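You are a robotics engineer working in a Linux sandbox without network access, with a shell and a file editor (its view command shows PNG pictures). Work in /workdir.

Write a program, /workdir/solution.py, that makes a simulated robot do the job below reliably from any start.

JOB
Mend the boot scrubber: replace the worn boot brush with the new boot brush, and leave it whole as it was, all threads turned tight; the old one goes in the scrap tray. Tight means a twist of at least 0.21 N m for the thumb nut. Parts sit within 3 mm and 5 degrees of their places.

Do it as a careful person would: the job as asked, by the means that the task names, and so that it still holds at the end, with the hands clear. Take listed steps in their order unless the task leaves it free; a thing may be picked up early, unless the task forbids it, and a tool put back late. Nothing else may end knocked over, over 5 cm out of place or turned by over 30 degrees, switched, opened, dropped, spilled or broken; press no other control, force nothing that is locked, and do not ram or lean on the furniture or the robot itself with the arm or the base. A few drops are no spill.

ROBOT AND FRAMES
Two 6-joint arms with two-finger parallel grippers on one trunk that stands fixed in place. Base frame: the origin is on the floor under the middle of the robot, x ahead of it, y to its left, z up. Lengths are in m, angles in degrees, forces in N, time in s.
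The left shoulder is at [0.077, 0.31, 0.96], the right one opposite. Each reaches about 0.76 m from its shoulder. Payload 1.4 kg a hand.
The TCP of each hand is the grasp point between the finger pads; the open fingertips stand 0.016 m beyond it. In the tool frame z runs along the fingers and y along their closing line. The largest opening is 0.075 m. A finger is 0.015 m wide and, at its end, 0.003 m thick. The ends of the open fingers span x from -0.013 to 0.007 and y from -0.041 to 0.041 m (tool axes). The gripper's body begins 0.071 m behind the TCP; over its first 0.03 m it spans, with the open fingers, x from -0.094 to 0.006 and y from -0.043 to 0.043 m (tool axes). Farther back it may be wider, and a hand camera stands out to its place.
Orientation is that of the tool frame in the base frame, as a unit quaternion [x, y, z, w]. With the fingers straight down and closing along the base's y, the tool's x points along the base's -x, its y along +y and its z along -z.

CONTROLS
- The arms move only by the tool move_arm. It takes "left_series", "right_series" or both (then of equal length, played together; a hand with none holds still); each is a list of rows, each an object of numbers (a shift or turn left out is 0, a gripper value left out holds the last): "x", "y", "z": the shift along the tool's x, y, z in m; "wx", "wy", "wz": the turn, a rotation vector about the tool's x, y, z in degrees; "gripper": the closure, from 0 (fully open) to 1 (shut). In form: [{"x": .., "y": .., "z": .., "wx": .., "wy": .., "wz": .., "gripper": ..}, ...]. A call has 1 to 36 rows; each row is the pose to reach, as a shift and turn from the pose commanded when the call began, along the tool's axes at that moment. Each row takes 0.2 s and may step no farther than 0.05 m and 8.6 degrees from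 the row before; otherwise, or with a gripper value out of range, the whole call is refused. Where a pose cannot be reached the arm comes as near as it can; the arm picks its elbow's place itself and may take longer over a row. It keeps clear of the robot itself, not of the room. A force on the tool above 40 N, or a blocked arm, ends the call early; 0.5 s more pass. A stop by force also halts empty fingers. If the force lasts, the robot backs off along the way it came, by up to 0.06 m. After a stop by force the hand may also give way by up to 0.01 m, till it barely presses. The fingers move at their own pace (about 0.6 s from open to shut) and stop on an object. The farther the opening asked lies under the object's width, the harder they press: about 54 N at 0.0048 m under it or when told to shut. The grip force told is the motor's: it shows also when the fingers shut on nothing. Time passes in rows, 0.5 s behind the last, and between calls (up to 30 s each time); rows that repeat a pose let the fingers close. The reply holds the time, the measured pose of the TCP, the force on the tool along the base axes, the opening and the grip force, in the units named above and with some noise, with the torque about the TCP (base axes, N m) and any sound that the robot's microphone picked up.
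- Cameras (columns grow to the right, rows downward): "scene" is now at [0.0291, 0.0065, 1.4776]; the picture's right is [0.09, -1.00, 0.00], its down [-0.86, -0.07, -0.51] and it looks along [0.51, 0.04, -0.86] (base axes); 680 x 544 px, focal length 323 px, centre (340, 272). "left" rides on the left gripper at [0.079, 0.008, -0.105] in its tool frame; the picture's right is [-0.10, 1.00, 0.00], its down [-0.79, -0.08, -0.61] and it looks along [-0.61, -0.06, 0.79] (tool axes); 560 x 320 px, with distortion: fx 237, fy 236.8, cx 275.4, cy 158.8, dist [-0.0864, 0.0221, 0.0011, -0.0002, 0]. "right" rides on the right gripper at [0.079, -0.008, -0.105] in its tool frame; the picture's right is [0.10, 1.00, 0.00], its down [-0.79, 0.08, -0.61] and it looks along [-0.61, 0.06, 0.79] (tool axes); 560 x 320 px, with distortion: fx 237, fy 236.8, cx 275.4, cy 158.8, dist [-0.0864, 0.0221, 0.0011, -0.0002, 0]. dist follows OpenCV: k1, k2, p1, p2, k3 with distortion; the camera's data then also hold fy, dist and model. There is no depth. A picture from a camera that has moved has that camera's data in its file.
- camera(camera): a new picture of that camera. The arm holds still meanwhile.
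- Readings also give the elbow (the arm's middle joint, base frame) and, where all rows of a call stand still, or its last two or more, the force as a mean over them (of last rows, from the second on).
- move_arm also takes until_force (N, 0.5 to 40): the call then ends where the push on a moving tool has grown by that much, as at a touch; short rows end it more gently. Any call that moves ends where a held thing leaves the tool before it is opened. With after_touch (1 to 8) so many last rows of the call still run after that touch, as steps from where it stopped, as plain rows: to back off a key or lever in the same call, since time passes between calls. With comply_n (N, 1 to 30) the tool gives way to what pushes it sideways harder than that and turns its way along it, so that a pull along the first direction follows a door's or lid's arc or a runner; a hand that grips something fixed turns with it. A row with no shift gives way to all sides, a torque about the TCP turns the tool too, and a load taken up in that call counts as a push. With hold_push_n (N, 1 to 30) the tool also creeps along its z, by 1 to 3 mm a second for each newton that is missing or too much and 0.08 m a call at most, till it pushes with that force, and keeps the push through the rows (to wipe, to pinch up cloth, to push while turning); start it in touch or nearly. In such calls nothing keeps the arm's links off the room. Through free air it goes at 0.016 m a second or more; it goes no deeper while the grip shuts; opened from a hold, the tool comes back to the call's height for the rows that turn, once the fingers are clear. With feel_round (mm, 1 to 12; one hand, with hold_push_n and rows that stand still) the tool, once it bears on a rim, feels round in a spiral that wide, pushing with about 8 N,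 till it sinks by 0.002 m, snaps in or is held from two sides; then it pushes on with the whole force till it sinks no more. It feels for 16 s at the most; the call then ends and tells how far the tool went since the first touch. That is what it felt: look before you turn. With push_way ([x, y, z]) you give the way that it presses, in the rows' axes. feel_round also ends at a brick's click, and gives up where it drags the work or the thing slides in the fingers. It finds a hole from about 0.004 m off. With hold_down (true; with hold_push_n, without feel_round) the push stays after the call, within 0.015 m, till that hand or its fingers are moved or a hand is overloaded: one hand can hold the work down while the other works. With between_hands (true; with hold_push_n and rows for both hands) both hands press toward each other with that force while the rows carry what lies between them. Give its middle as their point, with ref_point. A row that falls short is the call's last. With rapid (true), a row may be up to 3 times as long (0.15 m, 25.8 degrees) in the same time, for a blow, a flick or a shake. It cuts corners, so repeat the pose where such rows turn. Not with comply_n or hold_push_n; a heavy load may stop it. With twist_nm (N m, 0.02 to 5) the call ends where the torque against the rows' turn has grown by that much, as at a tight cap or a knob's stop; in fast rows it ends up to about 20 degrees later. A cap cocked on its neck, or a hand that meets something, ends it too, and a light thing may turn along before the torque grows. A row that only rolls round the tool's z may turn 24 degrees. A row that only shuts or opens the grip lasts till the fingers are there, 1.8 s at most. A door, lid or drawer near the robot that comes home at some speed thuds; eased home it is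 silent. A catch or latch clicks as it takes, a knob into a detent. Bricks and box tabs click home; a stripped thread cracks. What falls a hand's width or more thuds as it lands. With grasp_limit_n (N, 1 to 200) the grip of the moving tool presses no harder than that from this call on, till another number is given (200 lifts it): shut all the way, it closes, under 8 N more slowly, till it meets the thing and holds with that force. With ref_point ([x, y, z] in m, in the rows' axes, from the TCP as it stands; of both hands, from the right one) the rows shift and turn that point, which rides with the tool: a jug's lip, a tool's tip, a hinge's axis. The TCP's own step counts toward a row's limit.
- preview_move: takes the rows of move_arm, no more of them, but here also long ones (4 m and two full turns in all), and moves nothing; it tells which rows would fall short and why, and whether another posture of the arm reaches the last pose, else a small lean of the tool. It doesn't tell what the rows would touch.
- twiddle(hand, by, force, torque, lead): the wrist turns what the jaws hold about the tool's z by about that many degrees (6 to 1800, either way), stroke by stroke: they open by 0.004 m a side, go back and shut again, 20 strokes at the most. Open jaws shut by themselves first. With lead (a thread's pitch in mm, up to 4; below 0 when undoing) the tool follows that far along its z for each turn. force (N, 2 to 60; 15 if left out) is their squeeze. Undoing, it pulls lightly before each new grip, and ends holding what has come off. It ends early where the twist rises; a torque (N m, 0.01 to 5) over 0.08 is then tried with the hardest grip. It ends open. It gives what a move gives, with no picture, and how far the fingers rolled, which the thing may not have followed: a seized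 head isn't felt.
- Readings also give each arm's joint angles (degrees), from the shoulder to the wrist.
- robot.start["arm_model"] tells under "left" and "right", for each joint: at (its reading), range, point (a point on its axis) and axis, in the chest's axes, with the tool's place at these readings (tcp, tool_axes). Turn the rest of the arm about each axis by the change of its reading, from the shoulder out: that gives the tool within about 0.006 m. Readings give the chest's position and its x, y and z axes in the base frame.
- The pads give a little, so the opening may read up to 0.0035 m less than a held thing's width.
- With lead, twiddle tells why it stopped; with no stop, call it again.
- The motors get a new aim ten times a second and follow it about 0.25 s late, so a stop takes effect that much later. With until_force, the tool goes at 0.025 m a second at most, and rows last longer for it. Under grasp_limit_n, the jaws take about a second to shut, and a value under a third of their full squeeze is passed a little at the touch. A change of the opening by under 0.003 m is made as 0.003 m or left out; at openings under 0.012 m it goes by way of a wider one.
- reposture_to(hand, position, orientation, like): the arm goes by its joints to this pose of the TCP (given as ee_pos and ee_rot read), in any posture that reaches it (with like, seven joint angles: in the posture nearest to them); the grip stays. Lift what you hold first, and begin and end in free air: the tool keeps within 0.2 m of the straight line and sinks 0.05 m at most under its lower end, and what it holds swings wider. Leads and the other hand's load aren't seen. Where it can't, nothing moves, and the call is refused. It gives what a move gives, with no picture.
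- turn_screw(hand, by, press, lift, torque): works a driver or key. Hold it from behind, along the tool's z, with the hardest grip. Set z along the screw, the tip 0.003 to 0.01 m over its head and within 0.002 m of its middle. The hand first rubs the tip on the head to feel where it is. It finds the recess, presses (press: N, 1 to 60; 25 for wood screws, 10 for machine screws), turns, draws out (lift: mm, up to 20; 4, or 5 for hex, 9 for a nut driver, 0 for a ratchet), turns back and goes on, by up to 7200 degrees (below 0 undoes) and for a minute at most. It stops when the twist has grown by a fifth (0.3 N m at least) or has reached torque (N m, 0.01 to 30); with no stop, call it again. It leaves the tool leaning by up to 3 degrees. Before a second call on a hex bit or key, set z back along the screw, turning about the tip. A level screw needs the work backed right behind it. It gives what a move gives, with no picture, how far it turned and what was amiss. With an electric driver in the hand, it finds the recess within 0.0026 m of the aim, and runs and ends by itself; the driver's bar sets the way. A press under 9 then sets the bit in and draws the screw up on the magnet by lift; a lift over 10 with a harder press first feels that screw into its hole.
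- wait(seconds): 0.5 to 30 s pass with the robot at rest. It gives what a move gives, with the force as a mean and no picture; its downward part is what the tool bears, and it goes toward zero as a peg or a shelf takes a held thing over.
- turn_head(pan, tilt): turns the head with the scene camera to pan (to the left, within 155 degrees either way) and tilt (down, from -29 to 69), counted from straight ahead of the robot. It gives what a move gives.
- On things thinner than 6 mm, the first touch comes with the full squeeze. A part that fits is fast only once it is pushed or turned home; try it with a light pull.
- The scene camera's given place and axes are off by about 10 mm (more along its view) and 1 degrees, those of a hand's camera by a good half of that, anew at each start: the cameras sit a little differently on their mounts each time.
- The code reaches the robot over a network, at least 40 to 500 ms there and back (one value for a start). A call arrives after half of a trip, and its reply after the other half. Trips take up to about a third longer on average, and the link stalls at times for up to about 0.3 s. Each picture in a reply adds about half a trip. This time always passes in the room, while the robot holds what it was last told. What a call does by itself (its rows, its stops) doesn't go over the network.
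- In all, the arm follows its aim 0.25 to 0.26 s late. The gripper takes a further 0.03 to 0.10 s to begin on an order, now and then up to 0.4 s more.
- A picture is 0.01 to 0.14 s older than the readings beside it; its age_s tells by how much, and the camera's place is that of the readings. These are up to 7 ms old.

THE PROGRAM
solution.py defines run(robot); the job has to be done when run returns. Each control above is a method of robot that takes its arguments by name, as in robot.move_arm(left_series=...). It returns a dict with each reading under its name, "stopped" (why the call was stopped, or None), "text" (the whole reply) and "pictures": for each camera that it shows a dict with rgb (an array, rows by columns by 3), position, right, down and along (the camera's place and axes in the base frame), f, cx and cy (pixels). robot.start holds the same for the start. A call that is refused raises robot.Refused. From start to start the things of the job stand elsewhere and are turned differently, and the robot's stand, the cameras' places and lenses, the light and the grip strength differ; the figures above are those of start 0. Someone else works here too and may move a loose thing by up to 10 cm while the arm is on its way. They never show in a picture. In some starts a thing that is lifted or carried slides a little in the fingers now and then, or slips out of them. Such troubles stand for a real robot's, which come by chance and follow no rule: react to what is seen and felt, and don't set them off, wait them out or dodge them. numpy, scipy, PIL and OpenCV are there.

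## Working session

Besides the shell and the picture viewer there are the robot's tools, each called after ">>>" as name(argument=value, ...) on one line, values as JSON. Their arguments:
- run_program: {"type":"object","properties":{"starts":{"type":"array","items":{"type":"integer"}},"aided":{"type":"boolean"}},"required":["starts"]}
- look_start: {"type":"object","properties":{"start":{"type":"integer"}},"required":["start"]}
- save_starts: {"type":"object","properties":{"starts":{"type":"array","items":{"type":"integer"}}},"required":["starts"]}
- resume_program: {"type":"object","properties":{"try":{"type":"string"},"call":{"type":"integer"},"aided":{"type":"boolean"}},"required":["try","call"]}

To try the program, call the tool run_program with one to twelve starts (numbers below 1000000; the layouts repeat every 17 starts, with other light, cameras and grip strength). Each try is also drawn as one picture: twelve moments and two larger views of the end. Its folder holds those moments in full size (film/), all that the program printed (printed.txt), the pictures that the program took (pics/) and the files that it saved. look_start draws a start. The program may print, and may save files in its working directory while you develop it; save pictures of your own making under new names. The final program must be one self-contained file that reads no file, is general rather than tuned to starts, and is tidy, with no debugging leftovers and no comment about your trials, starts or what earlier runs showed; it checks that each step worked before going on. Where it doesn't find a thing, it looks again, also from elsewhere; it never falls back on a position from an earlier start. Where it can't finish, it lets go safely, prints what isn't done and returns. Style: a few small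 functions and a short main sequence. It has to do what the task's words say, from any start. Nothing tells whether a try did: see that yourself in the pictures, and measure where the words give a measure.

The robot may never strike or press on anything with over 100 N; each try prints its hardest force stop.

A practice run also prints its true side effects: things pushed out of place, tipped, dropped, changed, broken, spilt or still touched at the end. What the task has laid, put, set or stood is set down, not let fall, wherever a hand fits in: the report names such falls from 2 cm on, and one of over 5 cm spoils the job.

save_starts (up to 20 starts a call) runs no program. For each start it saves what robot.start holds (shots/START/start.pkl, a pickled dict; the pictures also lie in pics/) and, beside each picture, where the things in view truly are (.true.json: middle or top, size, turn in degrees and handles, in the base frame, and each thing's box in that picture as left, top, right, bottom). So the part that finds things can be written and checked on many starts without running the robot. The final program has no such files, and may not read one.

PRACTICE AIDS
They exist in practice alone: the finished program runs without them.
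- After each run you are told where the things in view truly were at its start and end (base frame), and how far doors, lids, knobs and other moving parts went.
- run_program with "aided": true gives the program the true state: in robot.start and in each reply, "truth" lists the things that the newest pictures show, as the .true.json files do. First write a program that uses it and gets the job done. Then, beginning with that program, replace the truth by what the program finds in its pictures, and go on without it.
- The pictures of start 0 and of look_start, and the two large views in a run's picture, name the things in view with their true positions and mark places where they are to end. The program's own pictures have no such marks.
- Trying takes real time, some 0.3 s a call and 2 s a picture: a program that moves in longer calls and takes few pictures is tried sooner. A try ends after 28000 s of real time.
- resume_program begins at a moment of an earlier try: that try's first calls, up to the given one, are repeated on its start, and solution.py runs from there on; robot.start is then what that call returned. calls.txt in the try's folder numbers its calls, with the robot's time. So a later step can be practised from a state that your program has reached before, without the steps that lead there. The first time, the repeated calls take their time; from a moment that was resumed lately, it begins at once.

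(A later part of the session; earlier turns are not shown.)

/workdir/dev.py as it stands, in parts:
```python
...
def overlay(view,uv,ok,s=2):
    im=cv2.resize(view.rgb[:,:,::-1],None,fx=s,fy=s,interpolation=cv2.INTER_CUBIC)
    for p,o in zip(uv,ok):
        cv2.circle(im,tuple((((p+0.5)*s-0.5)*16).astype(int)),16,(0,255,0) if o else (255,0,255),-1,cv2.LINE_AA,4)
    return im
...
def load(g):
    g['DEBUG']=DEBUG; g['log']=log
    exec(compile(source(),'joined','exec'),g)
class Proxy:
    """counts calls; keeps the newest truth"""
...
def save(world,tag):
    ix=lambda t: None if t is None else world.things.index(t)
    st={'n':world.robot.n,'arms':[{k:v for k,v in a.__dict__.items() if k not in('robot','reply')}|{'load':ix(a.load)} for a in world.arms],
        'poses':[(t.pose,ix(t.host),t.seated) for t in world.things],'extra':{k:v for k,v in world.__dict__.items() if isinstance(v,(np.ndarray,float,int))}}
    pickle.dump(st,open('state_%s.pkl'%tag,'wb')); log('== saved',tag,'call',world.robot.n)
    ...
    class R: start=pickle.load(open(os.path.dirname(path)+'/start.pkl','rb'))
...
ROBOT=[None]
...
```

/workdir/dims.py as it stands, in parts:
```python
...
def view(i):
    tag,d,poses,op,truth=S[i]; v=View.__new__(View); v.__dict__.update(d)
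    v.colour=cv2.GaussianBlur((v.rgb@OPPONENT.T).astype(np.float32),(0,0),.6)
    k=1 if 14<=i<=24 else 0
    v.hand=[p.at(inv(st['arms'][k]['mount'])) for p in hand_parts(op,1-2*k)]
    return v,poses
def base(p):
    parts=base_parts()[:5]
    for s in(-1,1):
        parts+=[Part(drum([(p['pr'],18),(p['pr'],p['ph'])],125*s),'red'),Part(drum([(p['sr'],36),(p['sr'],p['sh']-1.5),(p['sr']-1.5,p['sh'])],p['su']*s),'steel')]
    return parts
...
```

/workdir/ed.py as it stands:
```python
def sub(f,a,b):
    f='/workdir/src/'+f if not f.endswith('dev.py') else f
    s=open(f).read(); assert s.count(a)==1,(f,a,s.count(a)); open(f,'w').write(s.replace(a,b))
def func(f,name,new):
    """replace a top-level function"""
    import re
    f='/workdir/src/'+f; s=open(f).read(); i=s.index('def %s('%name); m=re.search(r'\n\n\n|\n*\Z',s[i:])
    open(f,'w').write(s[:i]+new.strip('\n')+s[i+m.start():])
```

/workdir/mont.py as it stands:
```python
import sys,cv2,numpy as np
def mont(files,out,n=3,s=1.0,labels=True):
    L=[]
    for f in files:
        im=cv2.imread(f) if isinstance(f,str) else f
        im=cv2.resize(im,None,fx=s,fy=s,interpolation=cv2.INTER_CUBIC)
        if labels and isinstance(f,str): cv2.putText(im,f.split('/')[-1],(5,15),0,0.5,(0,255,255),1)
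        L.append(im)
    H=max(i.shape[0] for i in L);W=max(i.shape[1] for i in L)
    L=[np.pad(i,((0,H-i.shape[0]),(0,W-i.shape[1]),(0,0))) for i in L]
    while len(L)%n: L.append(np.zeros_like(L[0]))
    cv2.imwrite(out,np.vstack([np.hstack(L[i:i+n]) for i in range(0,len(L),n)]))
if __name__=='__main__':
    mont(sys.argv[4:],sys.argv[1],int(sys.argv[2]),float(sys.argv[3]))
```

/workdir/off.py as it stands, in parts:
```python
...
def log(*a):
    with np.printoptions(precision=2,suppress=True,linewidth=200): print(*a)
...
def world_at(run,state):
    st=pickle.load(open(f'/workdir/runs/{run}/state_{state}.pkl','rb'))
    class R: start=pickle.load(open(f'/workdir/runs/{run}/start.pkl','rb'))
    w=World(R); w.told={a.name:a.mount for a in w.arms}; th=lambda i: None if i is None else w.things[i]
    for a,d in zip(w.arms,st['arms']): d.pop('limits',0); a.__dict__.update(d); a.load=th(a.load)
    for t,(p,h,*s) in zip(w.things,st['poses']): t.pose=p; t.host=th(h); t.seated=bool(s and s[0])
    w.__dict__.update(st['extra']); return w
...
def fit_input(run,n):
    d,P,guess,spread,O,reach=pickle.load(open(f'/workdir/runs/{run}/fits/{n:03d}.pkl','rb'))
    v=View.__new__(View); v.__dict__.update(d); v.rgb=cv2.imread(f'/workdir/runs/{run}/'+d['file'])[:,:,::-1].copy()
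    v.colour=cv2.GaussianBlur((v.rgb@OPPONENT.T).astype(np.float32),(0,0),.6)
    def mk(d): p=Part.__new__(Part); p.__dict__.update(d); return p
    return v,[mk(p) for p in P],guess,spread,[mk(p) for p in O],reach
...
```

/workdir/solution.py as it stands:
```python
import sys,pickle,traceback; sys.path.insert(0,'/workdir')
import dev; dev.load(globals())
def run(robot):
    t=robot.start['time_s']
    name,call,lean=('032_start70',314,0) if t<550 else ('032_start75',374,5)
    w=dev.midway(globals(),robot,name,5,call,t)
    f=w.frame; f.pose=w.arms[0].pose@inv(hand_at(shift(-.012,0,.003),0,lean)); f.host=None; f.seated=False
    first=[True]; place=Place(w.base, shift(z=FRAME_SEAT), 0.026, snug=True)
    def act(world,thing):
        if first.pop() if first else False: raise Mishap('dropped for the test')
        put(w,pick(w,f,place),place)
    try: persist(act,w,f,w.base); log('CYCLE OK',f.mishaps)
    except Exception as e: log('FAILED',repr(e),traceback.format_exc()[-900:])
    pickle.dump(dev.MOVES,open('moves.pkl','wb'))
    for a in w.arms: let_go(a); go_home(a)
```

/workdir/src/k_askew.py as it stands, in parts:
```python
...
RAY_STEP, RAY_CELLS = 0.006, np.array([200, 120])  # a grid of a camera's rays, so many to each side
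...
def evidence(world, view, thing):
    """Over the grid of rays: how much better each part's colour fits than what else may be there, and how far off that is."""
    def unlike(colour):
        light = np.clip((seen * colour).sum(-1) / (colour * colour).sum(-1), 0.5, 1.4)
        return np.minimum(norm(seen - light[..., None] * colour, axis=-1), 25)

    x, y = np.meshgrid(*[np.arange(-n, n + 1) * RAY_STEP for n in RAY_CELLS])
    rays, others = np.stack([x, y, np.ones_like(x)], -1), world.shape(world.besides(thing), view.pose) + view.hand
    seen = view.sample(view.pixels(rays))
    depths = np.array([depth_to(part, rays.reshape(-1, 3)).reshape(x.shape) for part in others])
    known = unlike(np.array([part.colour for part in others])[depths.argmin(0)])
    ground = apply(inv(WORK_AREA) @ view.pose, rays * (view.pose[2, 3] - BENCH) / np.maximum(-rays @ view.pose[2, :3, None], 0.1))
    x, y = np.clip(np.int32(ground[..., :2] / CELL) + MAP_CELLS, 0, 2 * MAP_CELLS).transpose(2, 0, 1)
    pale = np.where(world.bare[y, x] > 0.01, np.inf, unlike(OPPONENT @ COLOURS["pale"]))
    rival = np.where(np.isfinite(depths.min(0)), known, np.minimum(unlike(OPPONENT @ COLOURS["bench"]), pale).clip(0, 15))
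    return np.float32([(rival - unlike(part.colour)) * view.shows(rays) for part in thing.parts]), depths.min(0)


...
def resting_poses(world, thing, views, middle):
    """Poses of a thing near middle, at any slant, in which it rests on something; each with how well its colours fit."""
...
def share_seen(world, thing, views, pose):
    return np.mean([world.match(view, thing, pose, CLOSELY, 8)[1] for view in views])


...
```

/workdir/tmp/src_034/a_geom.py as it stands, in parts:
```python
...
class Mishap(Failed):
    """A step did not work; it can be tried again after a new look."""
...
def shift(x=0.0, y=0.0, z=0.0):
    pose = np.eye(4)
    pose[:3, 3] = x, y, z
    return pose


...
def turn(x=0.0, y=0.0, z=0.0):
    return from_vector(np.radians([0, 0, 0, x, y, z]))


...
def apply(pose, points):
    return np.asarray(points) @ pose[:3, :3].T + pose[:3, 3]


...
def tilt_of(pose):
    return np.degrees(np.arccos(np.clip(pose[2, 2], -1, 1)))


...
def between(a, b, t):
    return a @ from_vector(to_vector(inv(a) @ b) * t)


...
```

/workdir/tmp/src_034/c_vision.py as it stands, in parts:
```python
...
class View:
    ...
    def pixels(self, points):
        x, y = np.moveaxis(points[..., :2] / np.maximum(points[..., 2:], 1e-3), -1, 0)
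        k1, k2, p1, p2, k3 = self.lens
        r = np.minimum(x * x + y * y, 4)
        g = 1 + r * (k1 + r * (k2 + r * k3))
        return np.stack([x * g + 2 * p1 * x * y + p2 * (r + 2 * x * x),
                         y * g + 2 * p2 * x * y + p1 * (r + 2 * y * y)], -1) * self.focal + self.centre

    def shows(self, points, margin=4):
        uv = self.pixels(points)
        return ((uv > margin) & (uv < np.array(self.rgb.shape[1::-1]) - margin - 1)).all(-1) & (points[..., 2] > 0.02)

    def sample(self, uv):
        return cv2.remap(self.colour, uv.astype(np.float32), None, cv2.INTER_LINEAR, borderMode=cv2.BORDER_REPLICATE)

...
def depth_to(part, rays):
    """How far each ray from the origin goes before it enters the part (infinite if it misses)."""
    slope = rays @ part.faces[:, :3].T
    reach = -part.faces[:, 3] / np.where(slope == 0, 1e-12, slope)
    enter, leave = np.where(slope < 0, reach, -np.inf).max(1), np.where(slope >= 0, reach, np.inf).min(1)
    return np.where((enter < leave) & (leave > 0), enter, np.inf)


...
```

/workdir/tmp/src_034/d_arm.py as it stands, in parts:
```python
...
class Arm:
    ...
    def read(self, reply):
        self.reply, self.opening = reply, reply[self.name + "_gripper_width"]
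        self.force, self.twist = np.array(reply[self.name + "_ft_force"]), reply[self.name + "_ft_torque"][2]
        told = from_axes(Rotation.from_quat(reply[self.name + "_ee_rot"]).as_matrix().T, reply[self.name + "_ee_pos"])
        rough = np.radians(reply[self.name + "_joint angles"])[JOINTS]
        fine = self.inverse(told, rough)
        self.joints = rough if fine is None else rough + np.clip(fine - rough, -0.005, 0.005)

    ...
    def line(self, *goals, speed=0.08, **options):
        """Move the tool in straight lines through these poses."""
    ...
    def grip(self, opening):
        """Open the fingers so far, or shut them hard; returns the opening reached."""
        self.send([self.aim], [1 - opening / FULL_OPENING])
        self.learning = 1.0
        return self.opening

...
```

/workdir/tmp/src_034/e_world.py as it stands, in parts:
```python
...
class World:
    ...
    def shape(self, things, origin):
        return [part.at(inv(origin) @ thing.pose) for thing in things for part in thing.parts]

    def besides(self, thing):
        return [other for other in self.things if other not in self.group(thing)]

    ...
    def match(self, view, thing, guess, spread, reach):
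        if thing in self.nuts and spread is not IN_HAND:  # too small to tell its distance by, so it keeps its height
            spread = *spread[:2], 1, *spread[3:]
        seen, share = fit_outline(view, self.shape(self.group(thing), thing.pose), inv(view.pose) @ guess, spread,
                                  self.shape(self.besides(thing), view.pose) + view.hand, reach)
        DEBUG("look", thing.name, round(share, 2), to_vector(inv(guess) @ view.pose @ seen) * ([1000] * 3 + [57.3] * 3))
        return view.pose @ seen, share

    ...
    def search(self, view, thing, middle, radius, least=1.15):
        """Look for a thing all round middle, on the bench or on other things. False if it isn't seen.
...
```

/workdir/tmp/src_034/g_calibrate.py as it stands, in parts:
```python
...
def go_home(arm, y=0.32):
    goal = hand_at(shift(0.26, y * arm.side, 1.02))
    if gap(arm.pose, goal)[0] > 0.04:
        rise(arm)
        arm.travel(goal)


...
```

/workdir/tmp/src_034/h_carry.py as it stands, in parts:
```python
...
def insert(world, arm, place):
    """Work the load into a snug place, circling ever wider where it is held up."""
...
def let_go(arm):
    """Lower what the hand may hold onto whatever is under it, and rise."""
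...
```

```bash
cd /workdir && cat > tmp/ak.py <<'F'
import sys,glob,time; sys.path.insert(0,'/workdir')
from off import *
import off
def views_of(w,run,ns,arm):
    V=[]
    for n in ns:
        v,P,g,s,O,r=fit_input(run,n); v.hand=O[-6:]; V.append(v)
    return V
cases=[('032_start70','033_start70',(4,5,6),(.41,.11,-91)),('032_start70','033_start70',(43,44,45),(.30,.439,-90)),('032_start75','034_start75',(3,4,5),(.452,.118,-84)),('032_start75','034_start75',(114,115,116),(.363,.412,-80))]
for st,run,ns,last in cases:
    w=world_at(st,5); t=w.frame; t.host=None; t.seated=False; mid=t.pose=shift(*last[:2],.868)@turn(z=last[2])
    V=views_of(w,run,ns,'left'); t0=time.time(); best=[]
    off.DEBUG=lambda k,*a: log(k,*a) if k=='rest' else dev.FITS.append(a) if k=='fit' else None
    if w.search(V[-1],t,mid,.2): log('LEVEL',share_seen(w,t,V,t.pose),t.pose[:3,3]*1000)
    for lk,pose in resting_poses(w,t,V,mid):
        for v in V+V: pose,sh=w.match(v,t,pose,(6,6,6,5,3,3),10)
        sh=share_seen(w,t,V,pose)
        log('   ',round(sh,2),pose[:3,3]*1000,Rotation.from_matrix(pose[:3,:3]).as_euler('xyz',True),round(time.time()-t0)); best.append((sh*lk,dev.FITS[-3:]))
    for k,f in enumerate(max(best,key=lambda b:b[0])[1]): cv2.imwrite(f'tmp/ak_{run[-2:]}_{ns[0]}_{k}.png',dev.overlay(*f,s=1))
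F
python tmp/ak.py; python mont.py tmp/m.png 3 1 tmp/ak_75_3_[012].png tmp/ak_75_114_[012].png
```

```text
rest 0 1.99 [426.07 110.13 829.61] [-52.39  -2.61 -92.81]
    0.72 [428.2  105.68 826.26] [-58.87  -1.2  -92.1 ] 11
rest 70 0.4 [219.68  89.39 811.97] [107.33  -0.58 -92.56]
    0.29 [218.14  84.19 824.97] [116.51  -1.51 -92.78] 16
rest -70 2.29 [428.26 101.94 825.32] [-53.89  -0.12 -91.28]
    0.71 [428.18 105.69 826.27] [-58.86  -1.19 -92.11] 21
rest 180 0.35 [555.19  -0.16 821.14] [145.16  13.27 -81.46]
    0.3 [557.16   5.3  821.31] [145.07  18.78 -85.9 ] 26
LEVEL 0.985223769712592 [306.28 441.42 779.65]
rest 0 0.35 [115.78 352.01 815.16] [  57.18    4.33 -137.27]
    0.09 [112.75 357.83 813.26] [  58.83    5.01 -138.22] 12
rest 70 0.31 [162.03 349.52 814.22] [  64.68    6.49 -113.21]
    0.07 [153.61 353.56 817.24] [  65.35    3.9  -114.18] 17
rest -70 0.48 [145.13 332.72 819.39] [-117.84   -0.08 -117.57]
    0.08 [147.56 331.44 816.69] [-120.61   -0.8  -118.79] 23
rest 180 0.49 [113.9  365.18 839.66] [ 235.88  -18.01 -141.06]
    0.07 [112.4  361.09 837.23] [-125.47  -18.31 -143.83] 27
rest 0 13.18 [449.82 155.8  822.51] [  4.16 -15.61 -86.82]
    0.68 [449.28 157.35 824.66] [  0.88 -17.19 -87.05] 11
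rest 70 13.19 [449.94 154.98 822.97] [  5.41 -15.74 -86.91]
    0.68 [449.28 157.36 824.65] [  0.9  -17.19 -87.05] 16
rest -70 12.82 [448.76 155.7  824.87] [  2.27 -13.39 -86.39]
    0.68 [449.28 157.36 824.65] [  0.87 -17.19 -87.04] 20
rest 180 8.55 [446.55 147.7  840.95] [179.93 -15.99 -86.09]
    0.64 [449.18 158.5  827.52] [-179.11  -17.32  -87.12] 25
LEVEL 0.9837297097477614 [362.68 409.83 779.92]
rest 0 10.69 [362.91 411.17 778.69] [  4.36   0.94 -76.  ]
    0.98 [362.68 409.8  779.93] [ -0.68   0.69 -75.19] 11
rest 70 10.34 [360.98 412.66 781.06] [ 10.31   0.73 -76.  ]
    0.98 [362.68 409.8  779.93] [ -0.69   0.69 -75.19] 15
rest -70 10.62 [362.44 410.32 779.2 ] [  3.18   1.42 -76.14]
    0.98 [362.68 409.8  779.93] [ -0.69   0.69 -75.19] 20
rest 180 7.89 [355.84 409.33 799.54] [174.29   0.93 -74.45]
    0.93 [362.8  409.29 783.16] [179.05   1.05 -74.95] 24
```

```bash
cd /workdir && python mont.py tmp/m.png 3 1 tmp/ak_70_43_[012].png tmp/ak_75_3_[012].png
```

```text
(no output)
```

View /workdir/tmp/m.png

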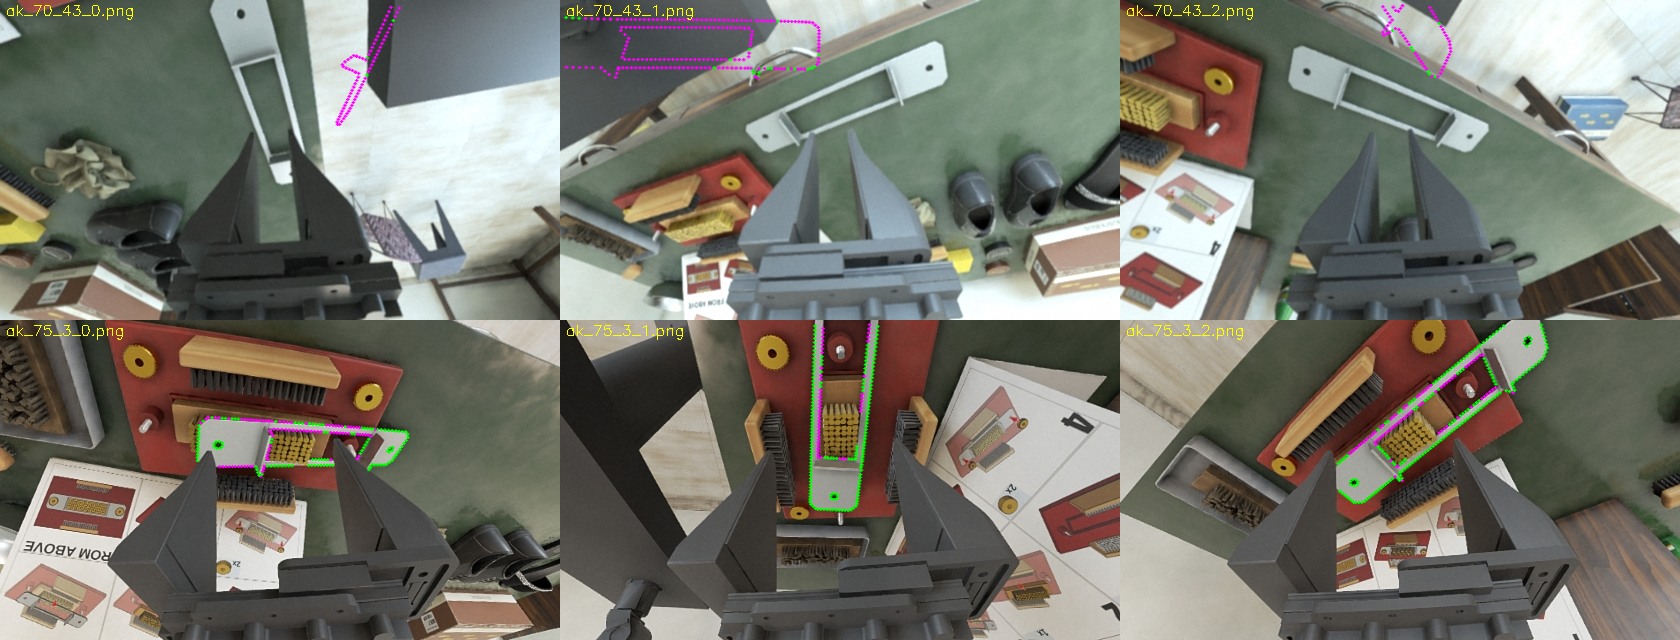

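```bash
cd /workdir && python - <<'F'
from ed import *
sub('k_askew.py',"(colour * colour).sum(-1), 0.5, 1.4)","(colour * colour).sum(-1), 0.5, 1.7)")
F
python tmp/ak.py | grep -v "^rest 180\|^rest 70" | cut -c1-100 | head -32
```

```text
rest 0 2.25 [428.05 102.14 826.57] [-52.2   -1.07 -91.57]
    0.71 [428.2  105.69 826.25] [-58.86  -1.2  -92.1 ] 11
    0.22 [225.96  98.67 825.  ] [115.77  -0.53 -92.89] 15
rest -70 2.32 [428.77 102.54 823.89] [-53.97   1.03 -90.98]
    0.71 [428.17 105.69 826.25] [-58.83  -1.17 -92.1 ] 20
    0.28 [560.12  -6.23 818.34] [146.    16.52 -87.98] 25
LEVEL 0.985223769712592 [306.28 441.42 779.65]
rest 0 0.39 [139.07 391.53 842.82] [  50.19  -20.7  -127.95]
    0.09 [139.68 387.62 836.81] [  45.28  -22.67 -129.7 ] 12
    0.1 [137.06 386.14 842.58] [  47.12  -22.02 -130.23] 16
rest -70 0.42 [155.09 363.88 822.22] [-126.92    4.86 -111.04]
    0.09 [151.17 364.46 823.52] [-123.13    8.25 -109.64] 21
    0.08 [130.08 344.54 821.83] [-124.43  -11.83 -131.38] 26
rest 0 13.23 [450.33 156.39 821.7 ] [  7.04 -15.87 -86.97]
    0.68 [449.29 157.35 824.65] [  0.88 -17.19 -87.04] 12
    0.68 [449.28 157.35 824.66] [  0.87 -17.19 -87.05] 17
rest -70 13.03 [449.98 154.48 823.41] [  1.32 -16.16 -87.23]
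    0.68 [449.28 157.34 824.67] [  0.85 -17.18 -87.04] 22
    0.64 [449.18 158.49 827.52] [-179.13  -17.32  -87.11] 27
LEVEL 0.9837297097477614 [362.68 409.83 779.92]
rest 0 10.67 [362.61 411.77 777.86] [  4.28   0.51 -76.03]
    0.98 [362.68 409.8  779.93] [ -0.68   0.69 -75.19] 12
    0.98 [362.67 409.8  779.93] [ -0.69   0.69 -75.19] 18
rest -70 10.65 [362.53 411.51 778.17] [  1.39   0.77 -75.5 ]
    0.98 [362.67 409.8  779.94] [ -0.69   0.69 -75.19] 23
    0.93 [362.81 409.21 783.17] [179.04   1.1  -74.92] 28
```

```bash
cd /workdir && cat > tmp/am.py <<'F'
import sys; sys.path.insert(0,'/workdir')
from off import *
w=world_at('032_start70',5)
for n,pts in ((44,[(370,68),(300,200-60),(200,150),(430,130)]),(45,[(185,72),(300,150),(400,170)])):
    v=fit_input('033_start70',n)[0]
    for x,y in pts: log(n,x,y,v.rgb[y-2:y+3,x-2:x+3].mean((0,1)),v.colour[y,x])
im=np.uint8(np.clip(w.bare*4000,0,255)); p=(inv(WORK_AREA)@shift(.306,.441,.78))[:2,3]/CELL+MAP_CELLS; print(p, w.bare[int(p[1]),int(p[0])])
for c in('steel','bench','pale'): print(c,OPPONENT@COLOURS[c])
F
python tmp/am.py
```

```text
44 370 68 [ 98.08 111.36 106.44] [-12.1    8.18  30.27]
44 300 140 [107.2  128.52 112.96] [-22.4   18.6   46.85]
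44 200 150 [ 93.72 106.92  92.28] [-13.72  15.5   35.87]
44 430 130 [117.04 140.36 120.48] [-23.47  19.75  52.01]
45 185 72 [73.68 83.4  78.64] [-8.4   5.68 21.78]
45 300 150 [80.24 90.76 92.72] [-10.56  -2.41  34.39]
45 400 170 [108.32 126.88 108.6 ] [-18.88  19.16  47.38]
[238.          86.33333333] 0.053362798
steel [ 0.   7.  59.3]
bench [-8.  16.  33.6]
pale [ 0.   5.  75.5]
```

```bash
cd /workdir && sed -i 's/(370,68),(300,200-60)/(355,62),(300,200-60)/; s/(185,72),(300,150)/(200,65),(300,150)/' tmp/am.py && python tmp/am.py | head -5
```

```text
44 355 62 [220.56 238.84 240.8 ] [-17.59  -3.07  93.69]
44 300 140 [107.2  128.52 112.96] [-22.4   18.6   46.85]
44 200 150 [ 93.72 106.92  92.28] [-13.72  15.5   35.87]
44 430 130 [117.04 140.36 120.48] [-23.47  19.75  52.01]
45 200 65 [172.76 188.44 186.4 ] [-15.28   2.14  73.61]
```

```bash
cd /workdir && python - <<'F'
from ed import *
sub('k_askew.py',"return np.minimum(norm(seen - light[..., None] * colour, axis=-1), 25)","return np.minimum(norm(seen - light[..., None] * colour, axis=-1) / np.maximum(light, 1), 25)")
sub('k_askew.py','''    pale = np.where(world.bare[y, x] > 0.01, np.inf, unlike(OPPONENT @ COLOURS["pale"]))
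    rival = np.where(np.isfinite(depths.min(0)), known, np.minimum(unlike(OPPONENT @ COLOURS["bench"]), pale).clip(0, 15))
''','''    clutter = np.where(world.bare[y, x] > 0.01, np.inf, np.minimum(unlike(OPPONENT @ COLOURS["pale"]), 15))
    rival = np.where(np.isfinite(depths.min(0)), known, np.minimum(unlike(OPPONENT @ COLOURS["bench"]), clutter))
''')
F
python tmp/ak.py | cut -c1-100 | paste - - | cut -c1-150
```

```text
rest 0 0.65 [561.55 215.06 948.24] [  -6.61   41.03 -110.24]	    0.14 [567.56 219.75 949.97] [  -3.55   42.2  -110.64] 12
rest 70 1.35 [575.97  92.24 942.18] [ 28.72 -32.99 -48.67]	    0.14 [568.24  99.36 944.9 ] [ 27.47 -31.85 -51.85] 18
rest -70 1.02 [458.82 186.9  991.51] [-64.79  56.23 -68.88]	    0.23 [461.6  185.95 994.5 ] [-57.59  56.99 -71.26] 23
rest 180 0.58 [654.29 129.7  810.18] [ 160.58   -0.05 -140.09]	    0.14 [655.33 142.6  817.26] [ 160.26   -1.65 -140.88] 28
LEVEL 0.985223769712592 [306.28 441.42 779.65]	rest 0 1.25 [214.63 494.77 779.84] [ -2.92   0.59 -92.45]
    0.31 [220.89 495.62 774.1 ] [-14.11   2.16 -92.25] 12	rest 70 1.24 [213.76 491.38 782.5 ] [ -8.79   0.57 -92.38]
    0.34 [215.08 474.65 800.9 ] [-25.29  -0.74 -93.1 ] 18	rest -70 1.24 [212.62 488.37 783.91] [ -7.81   2.12 -92.01]
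    0.34 [215.06 474.54 800.95] [-25.29  -0.6  -93.07] 23	rest 180 1.0 [134.73 486.59 871.09] [ 153.47  -32.07 -151.18]
    0.17 [135.86 494.66 876.89] [ 142.53  -30.95 -150.62] 28	rest 0 13.61 [449.72 156.4  822.2 ] [  4.36 -16.74 -86.97]
    0.68 [449.28 157.35 824.66] [  0.88 -17.18 -87.04] 13	rest 70 13.55 [449.38 155.83 824.18] [  3.21 -15.76 -86.94]
    0.68 [449.29 157.34 824.66] [  0.85 -17.18 -87.04] 18	rest -70 12.45 [447.73 155.58 828.44] [  6.45 -11.52 -85.21]
    0.68 [449.28 157.35 824.65] [  0.87 -17.18 -87.04] 24	rest 180 8.74 [446.6  147.21 840.98] [178.54 -15.81 -85.97]
    0.65 [449.18 158.48 827.52] [-179.13  -17.31  -87.11] 29	LEVEL 0.9837297097477614 [362.68 409.83 779.92]
rest 0 11.94 [362.45 412.48 778.49] [  4.04   1.08 -75.92]	    0.98 [362.68 409.8  779.93] [ -0.68   0.69 -75.19] 12
rest 70 11.96 [361.79 412.4  779.47] [  4.16   0.36 -76.21]	    0.98 [362.67 409.8  779.93] [ -0.69   0.69 -75.19] 17
rest -70 11.95 [363.07 412.29 776.91] [  3.87   0.42 -76.07]	    0.98 [362.68 409.8  779.93] [ -0.69   0.69 -75.19] 22
rest 180 8.9 [355.58 410.88 800.02] [171.82   0.94 -74.93]	    0.93 [362.8  409.29 783.16] [179.05   1.05 -74.95] 28
```

```bash
cd /workdir && python - <<'F'
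from ed import *
func('k_askew.py','evidence','''
def evidence(world, view, thing):
    """Over the grid of rays: how much better each part's colour fits than what else is there, and how far off that is."""
    def unlike(colour):
        light = np.clip((seen * colour).sum(-1) / (colour * colour).sum(-1), 0.5, 1.5)
        return np.minimum(norm(seen - light[..., None] * colour, axis=-1), 25)

    x, y = np.meshgrid(*[np.arange(-n, n + 1) * RAY_STEP for n in RAY_CELLS])
    rays, others = np.stack([x, y, np.ones_like(x)], -1), world.shape(world.besides(thing), view.pose) + view.hand
    depths = np.array([depth_to(part, rays.reshape(-1, 3)).reshape(x.shape) for part in others])
    ground = rays * (view.pose[2, 3] - BENCH) / np.maximum(-rays @ view.pose[2, :3, None], 0.1)
    x, y = np.clip(np.int32(apply(inv(WORK_AREA) @ view.pose, ground) / CELL) + MAP_CELLS, 0, 2 * MAP_CELLS).T[:2]
    covered, rgb = np.isfinite(depths.min(0)), view.sample(view.pixels(rays)) @ inv(OPPONENT).T
    bare = (world.bare[y, x].T > 0.01) & view.shows(rays) & ~covered
    seen = rgb * COLOURS["bench"] / np.median([*rgb[bare], COLOURS["bench"]], 0) @ OPPONENT.T  # without the colour cast
    clutter = np.where(bare, np.inf, np.minimum(unlike(OPPONENT @ COLOURS["pale"]), 15))
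    rival = np.where(covered, unlike(np.array([part.colour for part in others])[depths.argmin(0)]),
                     np.minimum(unlike(OPPONENT @ COLOURS["bench"]), clutter))
    return np.float32([(rival - unlike(part.colour)) * view.shows(rays) for part in thing.parts]), depths.min(0)
''')
F
sed -i "s/log('LEVEL',/log('LEVEL\\\\n',/" tmp/ak.py; python tmp/ak.py | cut -c1-100 | paste - - | cut -c1-150
```

```text
rest 0 2.32 [429.53 104.69 823.84] [-52.91   0.45 -91.28]	    0.71 [428.19 105.69 826.26] [-58.86  -1.2  -92.11] 12
rest 70 0.27 [566.21 -40.89 886.54] [ 93.63 -10.83 -61.27]	    0.17 [575.55 -26.8  893.51] [104.18  -9.43 -66.36] 17
rest -70 2.41 [429.57 103.03 824.35] [-52.34   1.64 -90.34]	    0.71 [428.21 105.68 826.25] [-58.85  -1.2  -92.11] 22
rest 180 0.46 [429.25 114.25 846.14] [123.91  -7.24 -90.35]	    0.59 [425.27 103.49 836.77] [121.07  -1.28 -91.94] 27
LEVEL	 0.985223769712592 [306.28 441.42 779.65]
rest 0 13.6 [305.85 444.05 779.81] [  3.18  -0.01 -90.91]	    0.99 [306.31 441.38 779.57] [  0.05   0.12 -90.06] 12
rest 70 13.58 [307.13 446.15 777.89] [  4.51   0.37 -91.01]	    0.99 [306.31 441.39 779.58] [  0.05   0.12 -90.06] 17
rest -70 13.62 [306.29 445.82 779.36] [  4.89  -0.32 -90.82]	    0.99 [306.31 441.38 779.57] [  0.05   0.12 -90.06] 22
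rest 180 9.75 [301.45 442.6  797.82] [179.73   0.01 -89.72]	    0.97 [305.97 441.74 783.3 ] [179.74  -0.19 -90.21] 27
rest 0 11.84 [450.21 155.56 822.21] [  4.54 -16.39 -86.88]	    0.68 [449.28 157.36 824.66] [  0.87 -17.19 -87.05] 13
rest 70 11.81 [450.71 156.84 820.8 ] [  4.21 -16.44 -87.35]	    0.68 [449.27 157.36 824.65] [  0.9  -17.19 -87.05] 17
rest -70 11.13 [447.76 156.92 826.45] [  1.17 -14.39 -86.18]	    0.68 [449.28 157.34 824.66] [  0.87 -17.18 -87.05] 22
rest 180 7.38 [446.81 147.49 840.86] [180.96 -15.9  -86.84]	    0.64 [449.18 158.5  827.51] [-179.1   -17.32  -87.12] 27
LEVEL	 0.9837297097477614 [362.68 409.83 779.92]
rest 0 15.48 [361.98 412.59 778.91] [  6.15   0.18 -76.06]	    0.98 [362.68 409.8  779.93] [ -0.68   0.69 -75.19] 12
rest 70 15.38 [362.2  412.75 779.75] [  7.26   0.85 -76.49]	    0.98 [362.68 409.8  779.93] [ -0.68   0.69 -75.19] 16
rest -70 15.46 [362.87 411.73 779.16] [  5.17   0.53 -76.08]	    0.98 [362.68 409.8  779.93] [ -0.68   0.69 -75.19] 21
rest 180 11.74 [355.41 412.19 799.44] [176.     0.97 -75.09]	    0.93 [362.81 409.2  783.18] [179.03   1.11 -74.92] 26
```

```bash
cd /workdir && cat > tmp/drop_big.py <<'F'
import sys,pickle,traceback; sys.path.insert(0,'/workdir')
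import dev; dev.load(globals())
_carry=carry; LEFT={}; W=[None]; RNG=[None]
def carry(arm,*goals,**o):
    w=W[0]; t=arm.load
    if len(goals)==7 and t not in w.nuts and tilt_of(t.pose)<LEVEL and LEFT.get((t,len(LEFT) and STEP[0]),1)>0:
        near=[k for k,g in enumerate(goals) if gap(g@inv(arm.grasp),w.base.pose)[0]<0.2]
        if near:
            LEFT[(t,STEP[0])]=0; LEFT['x']=0
            fine=[between(a,b,s) for a,b in zip(goals,goals[1:]) for s in (.25,.5,.75,1)]
            near=[k for k,g in enumerate(fine) if norm((g@inv(arm.grasp))[:2,3]-w.base.pose[:2,3])<0.15]
            k=int(RNG[0].choice(near)); arm.line(*[fine[j] for j in range(k%4,k+1,4)],speed=.12)
            arm.line(*fine[k:k+2],speed=.12,closures=[0.,0.]); arm.grip(FULL_OPENING)
            log('DROPPED',t.name,k); raise Mishap('dropped for the test')
    return _carry(arm,*goals,**o)
STEP=[0]; LEFT['x']=0
def run(robot):
    pickle.dump(robot.start,open('start.pkl','wb')); w=W[0]=World(dev.Proxy(robot)); dev.ROBOT[0]=w.robot
    RNG[0]=np.random.default_rng(int(robot.start['left_ee_pos'][1]*1e5))
    for i,(name,f,*a) in enumerate(job(w)[:7]):
        log('=====',i,name); STEP[0]=i
        try: f(w,*a)
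        except Exception as e: log('FAILED',i,name,repr(e),traceback.format_exc()[-700:]); print('FAILED',name,e); break
        dev.save(w,str(i))
    else: log('ALL DONE')
    pickle.dump(dev.MOVES,open('moves.pkl','wb'))
    for a in w.arms: let_go(a); go_home(a)
F
cp tmp/drop_big.py solution.py
cat > story2.py <<'F'
import sys,re
for run in sys.argv[1:]:
    L=open(f'runs/{run}/dbg.txt').read().split('\n'); out='#### '+run
    for i,l in enumerate(L):
        if l.startswith('====='): out+='\n'+l[6:7]+': '
        elif l.startswith('askew'):
            tr=eval(L[i+1].split('truth')[1].split('] [')[0]+']') if 'truth' in L[i+1] else []
            T=f'T{tr[0][5]}' if tr else 'T?'
            if ' level ' in l: out+=f'<lev {l.split(" level ")[1].split(" [")[0]} {T}> '
            else:
                f=max(eval(l[l.index('['):l.index(']')+1]),key=lambda x:x[0]*x[1]); out+=f'<{f[0]} {f[1]} {f[2]}° {T}> '
        elif l.startswith('right '): out+='R('+re.sub(r'\s+',' ',l[l.index('width')+6:l.rindex('[')])+') '
        elif l.startswith('lies'): out+='<nut> '
        elif l.startswith('MISHAP'): out+='DROP ' if 'test' in l else '!'+re.sub('the (scraper frame|new brush|worn brush|left nut|right nut) ','',l[7:])+'! '
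        elif l.startswith(('ALL','FAILED')): out+=l[:110]
    print(re.sub(r'\n\d: (?=\n)','',out))
F
```

```text
(no output)
```

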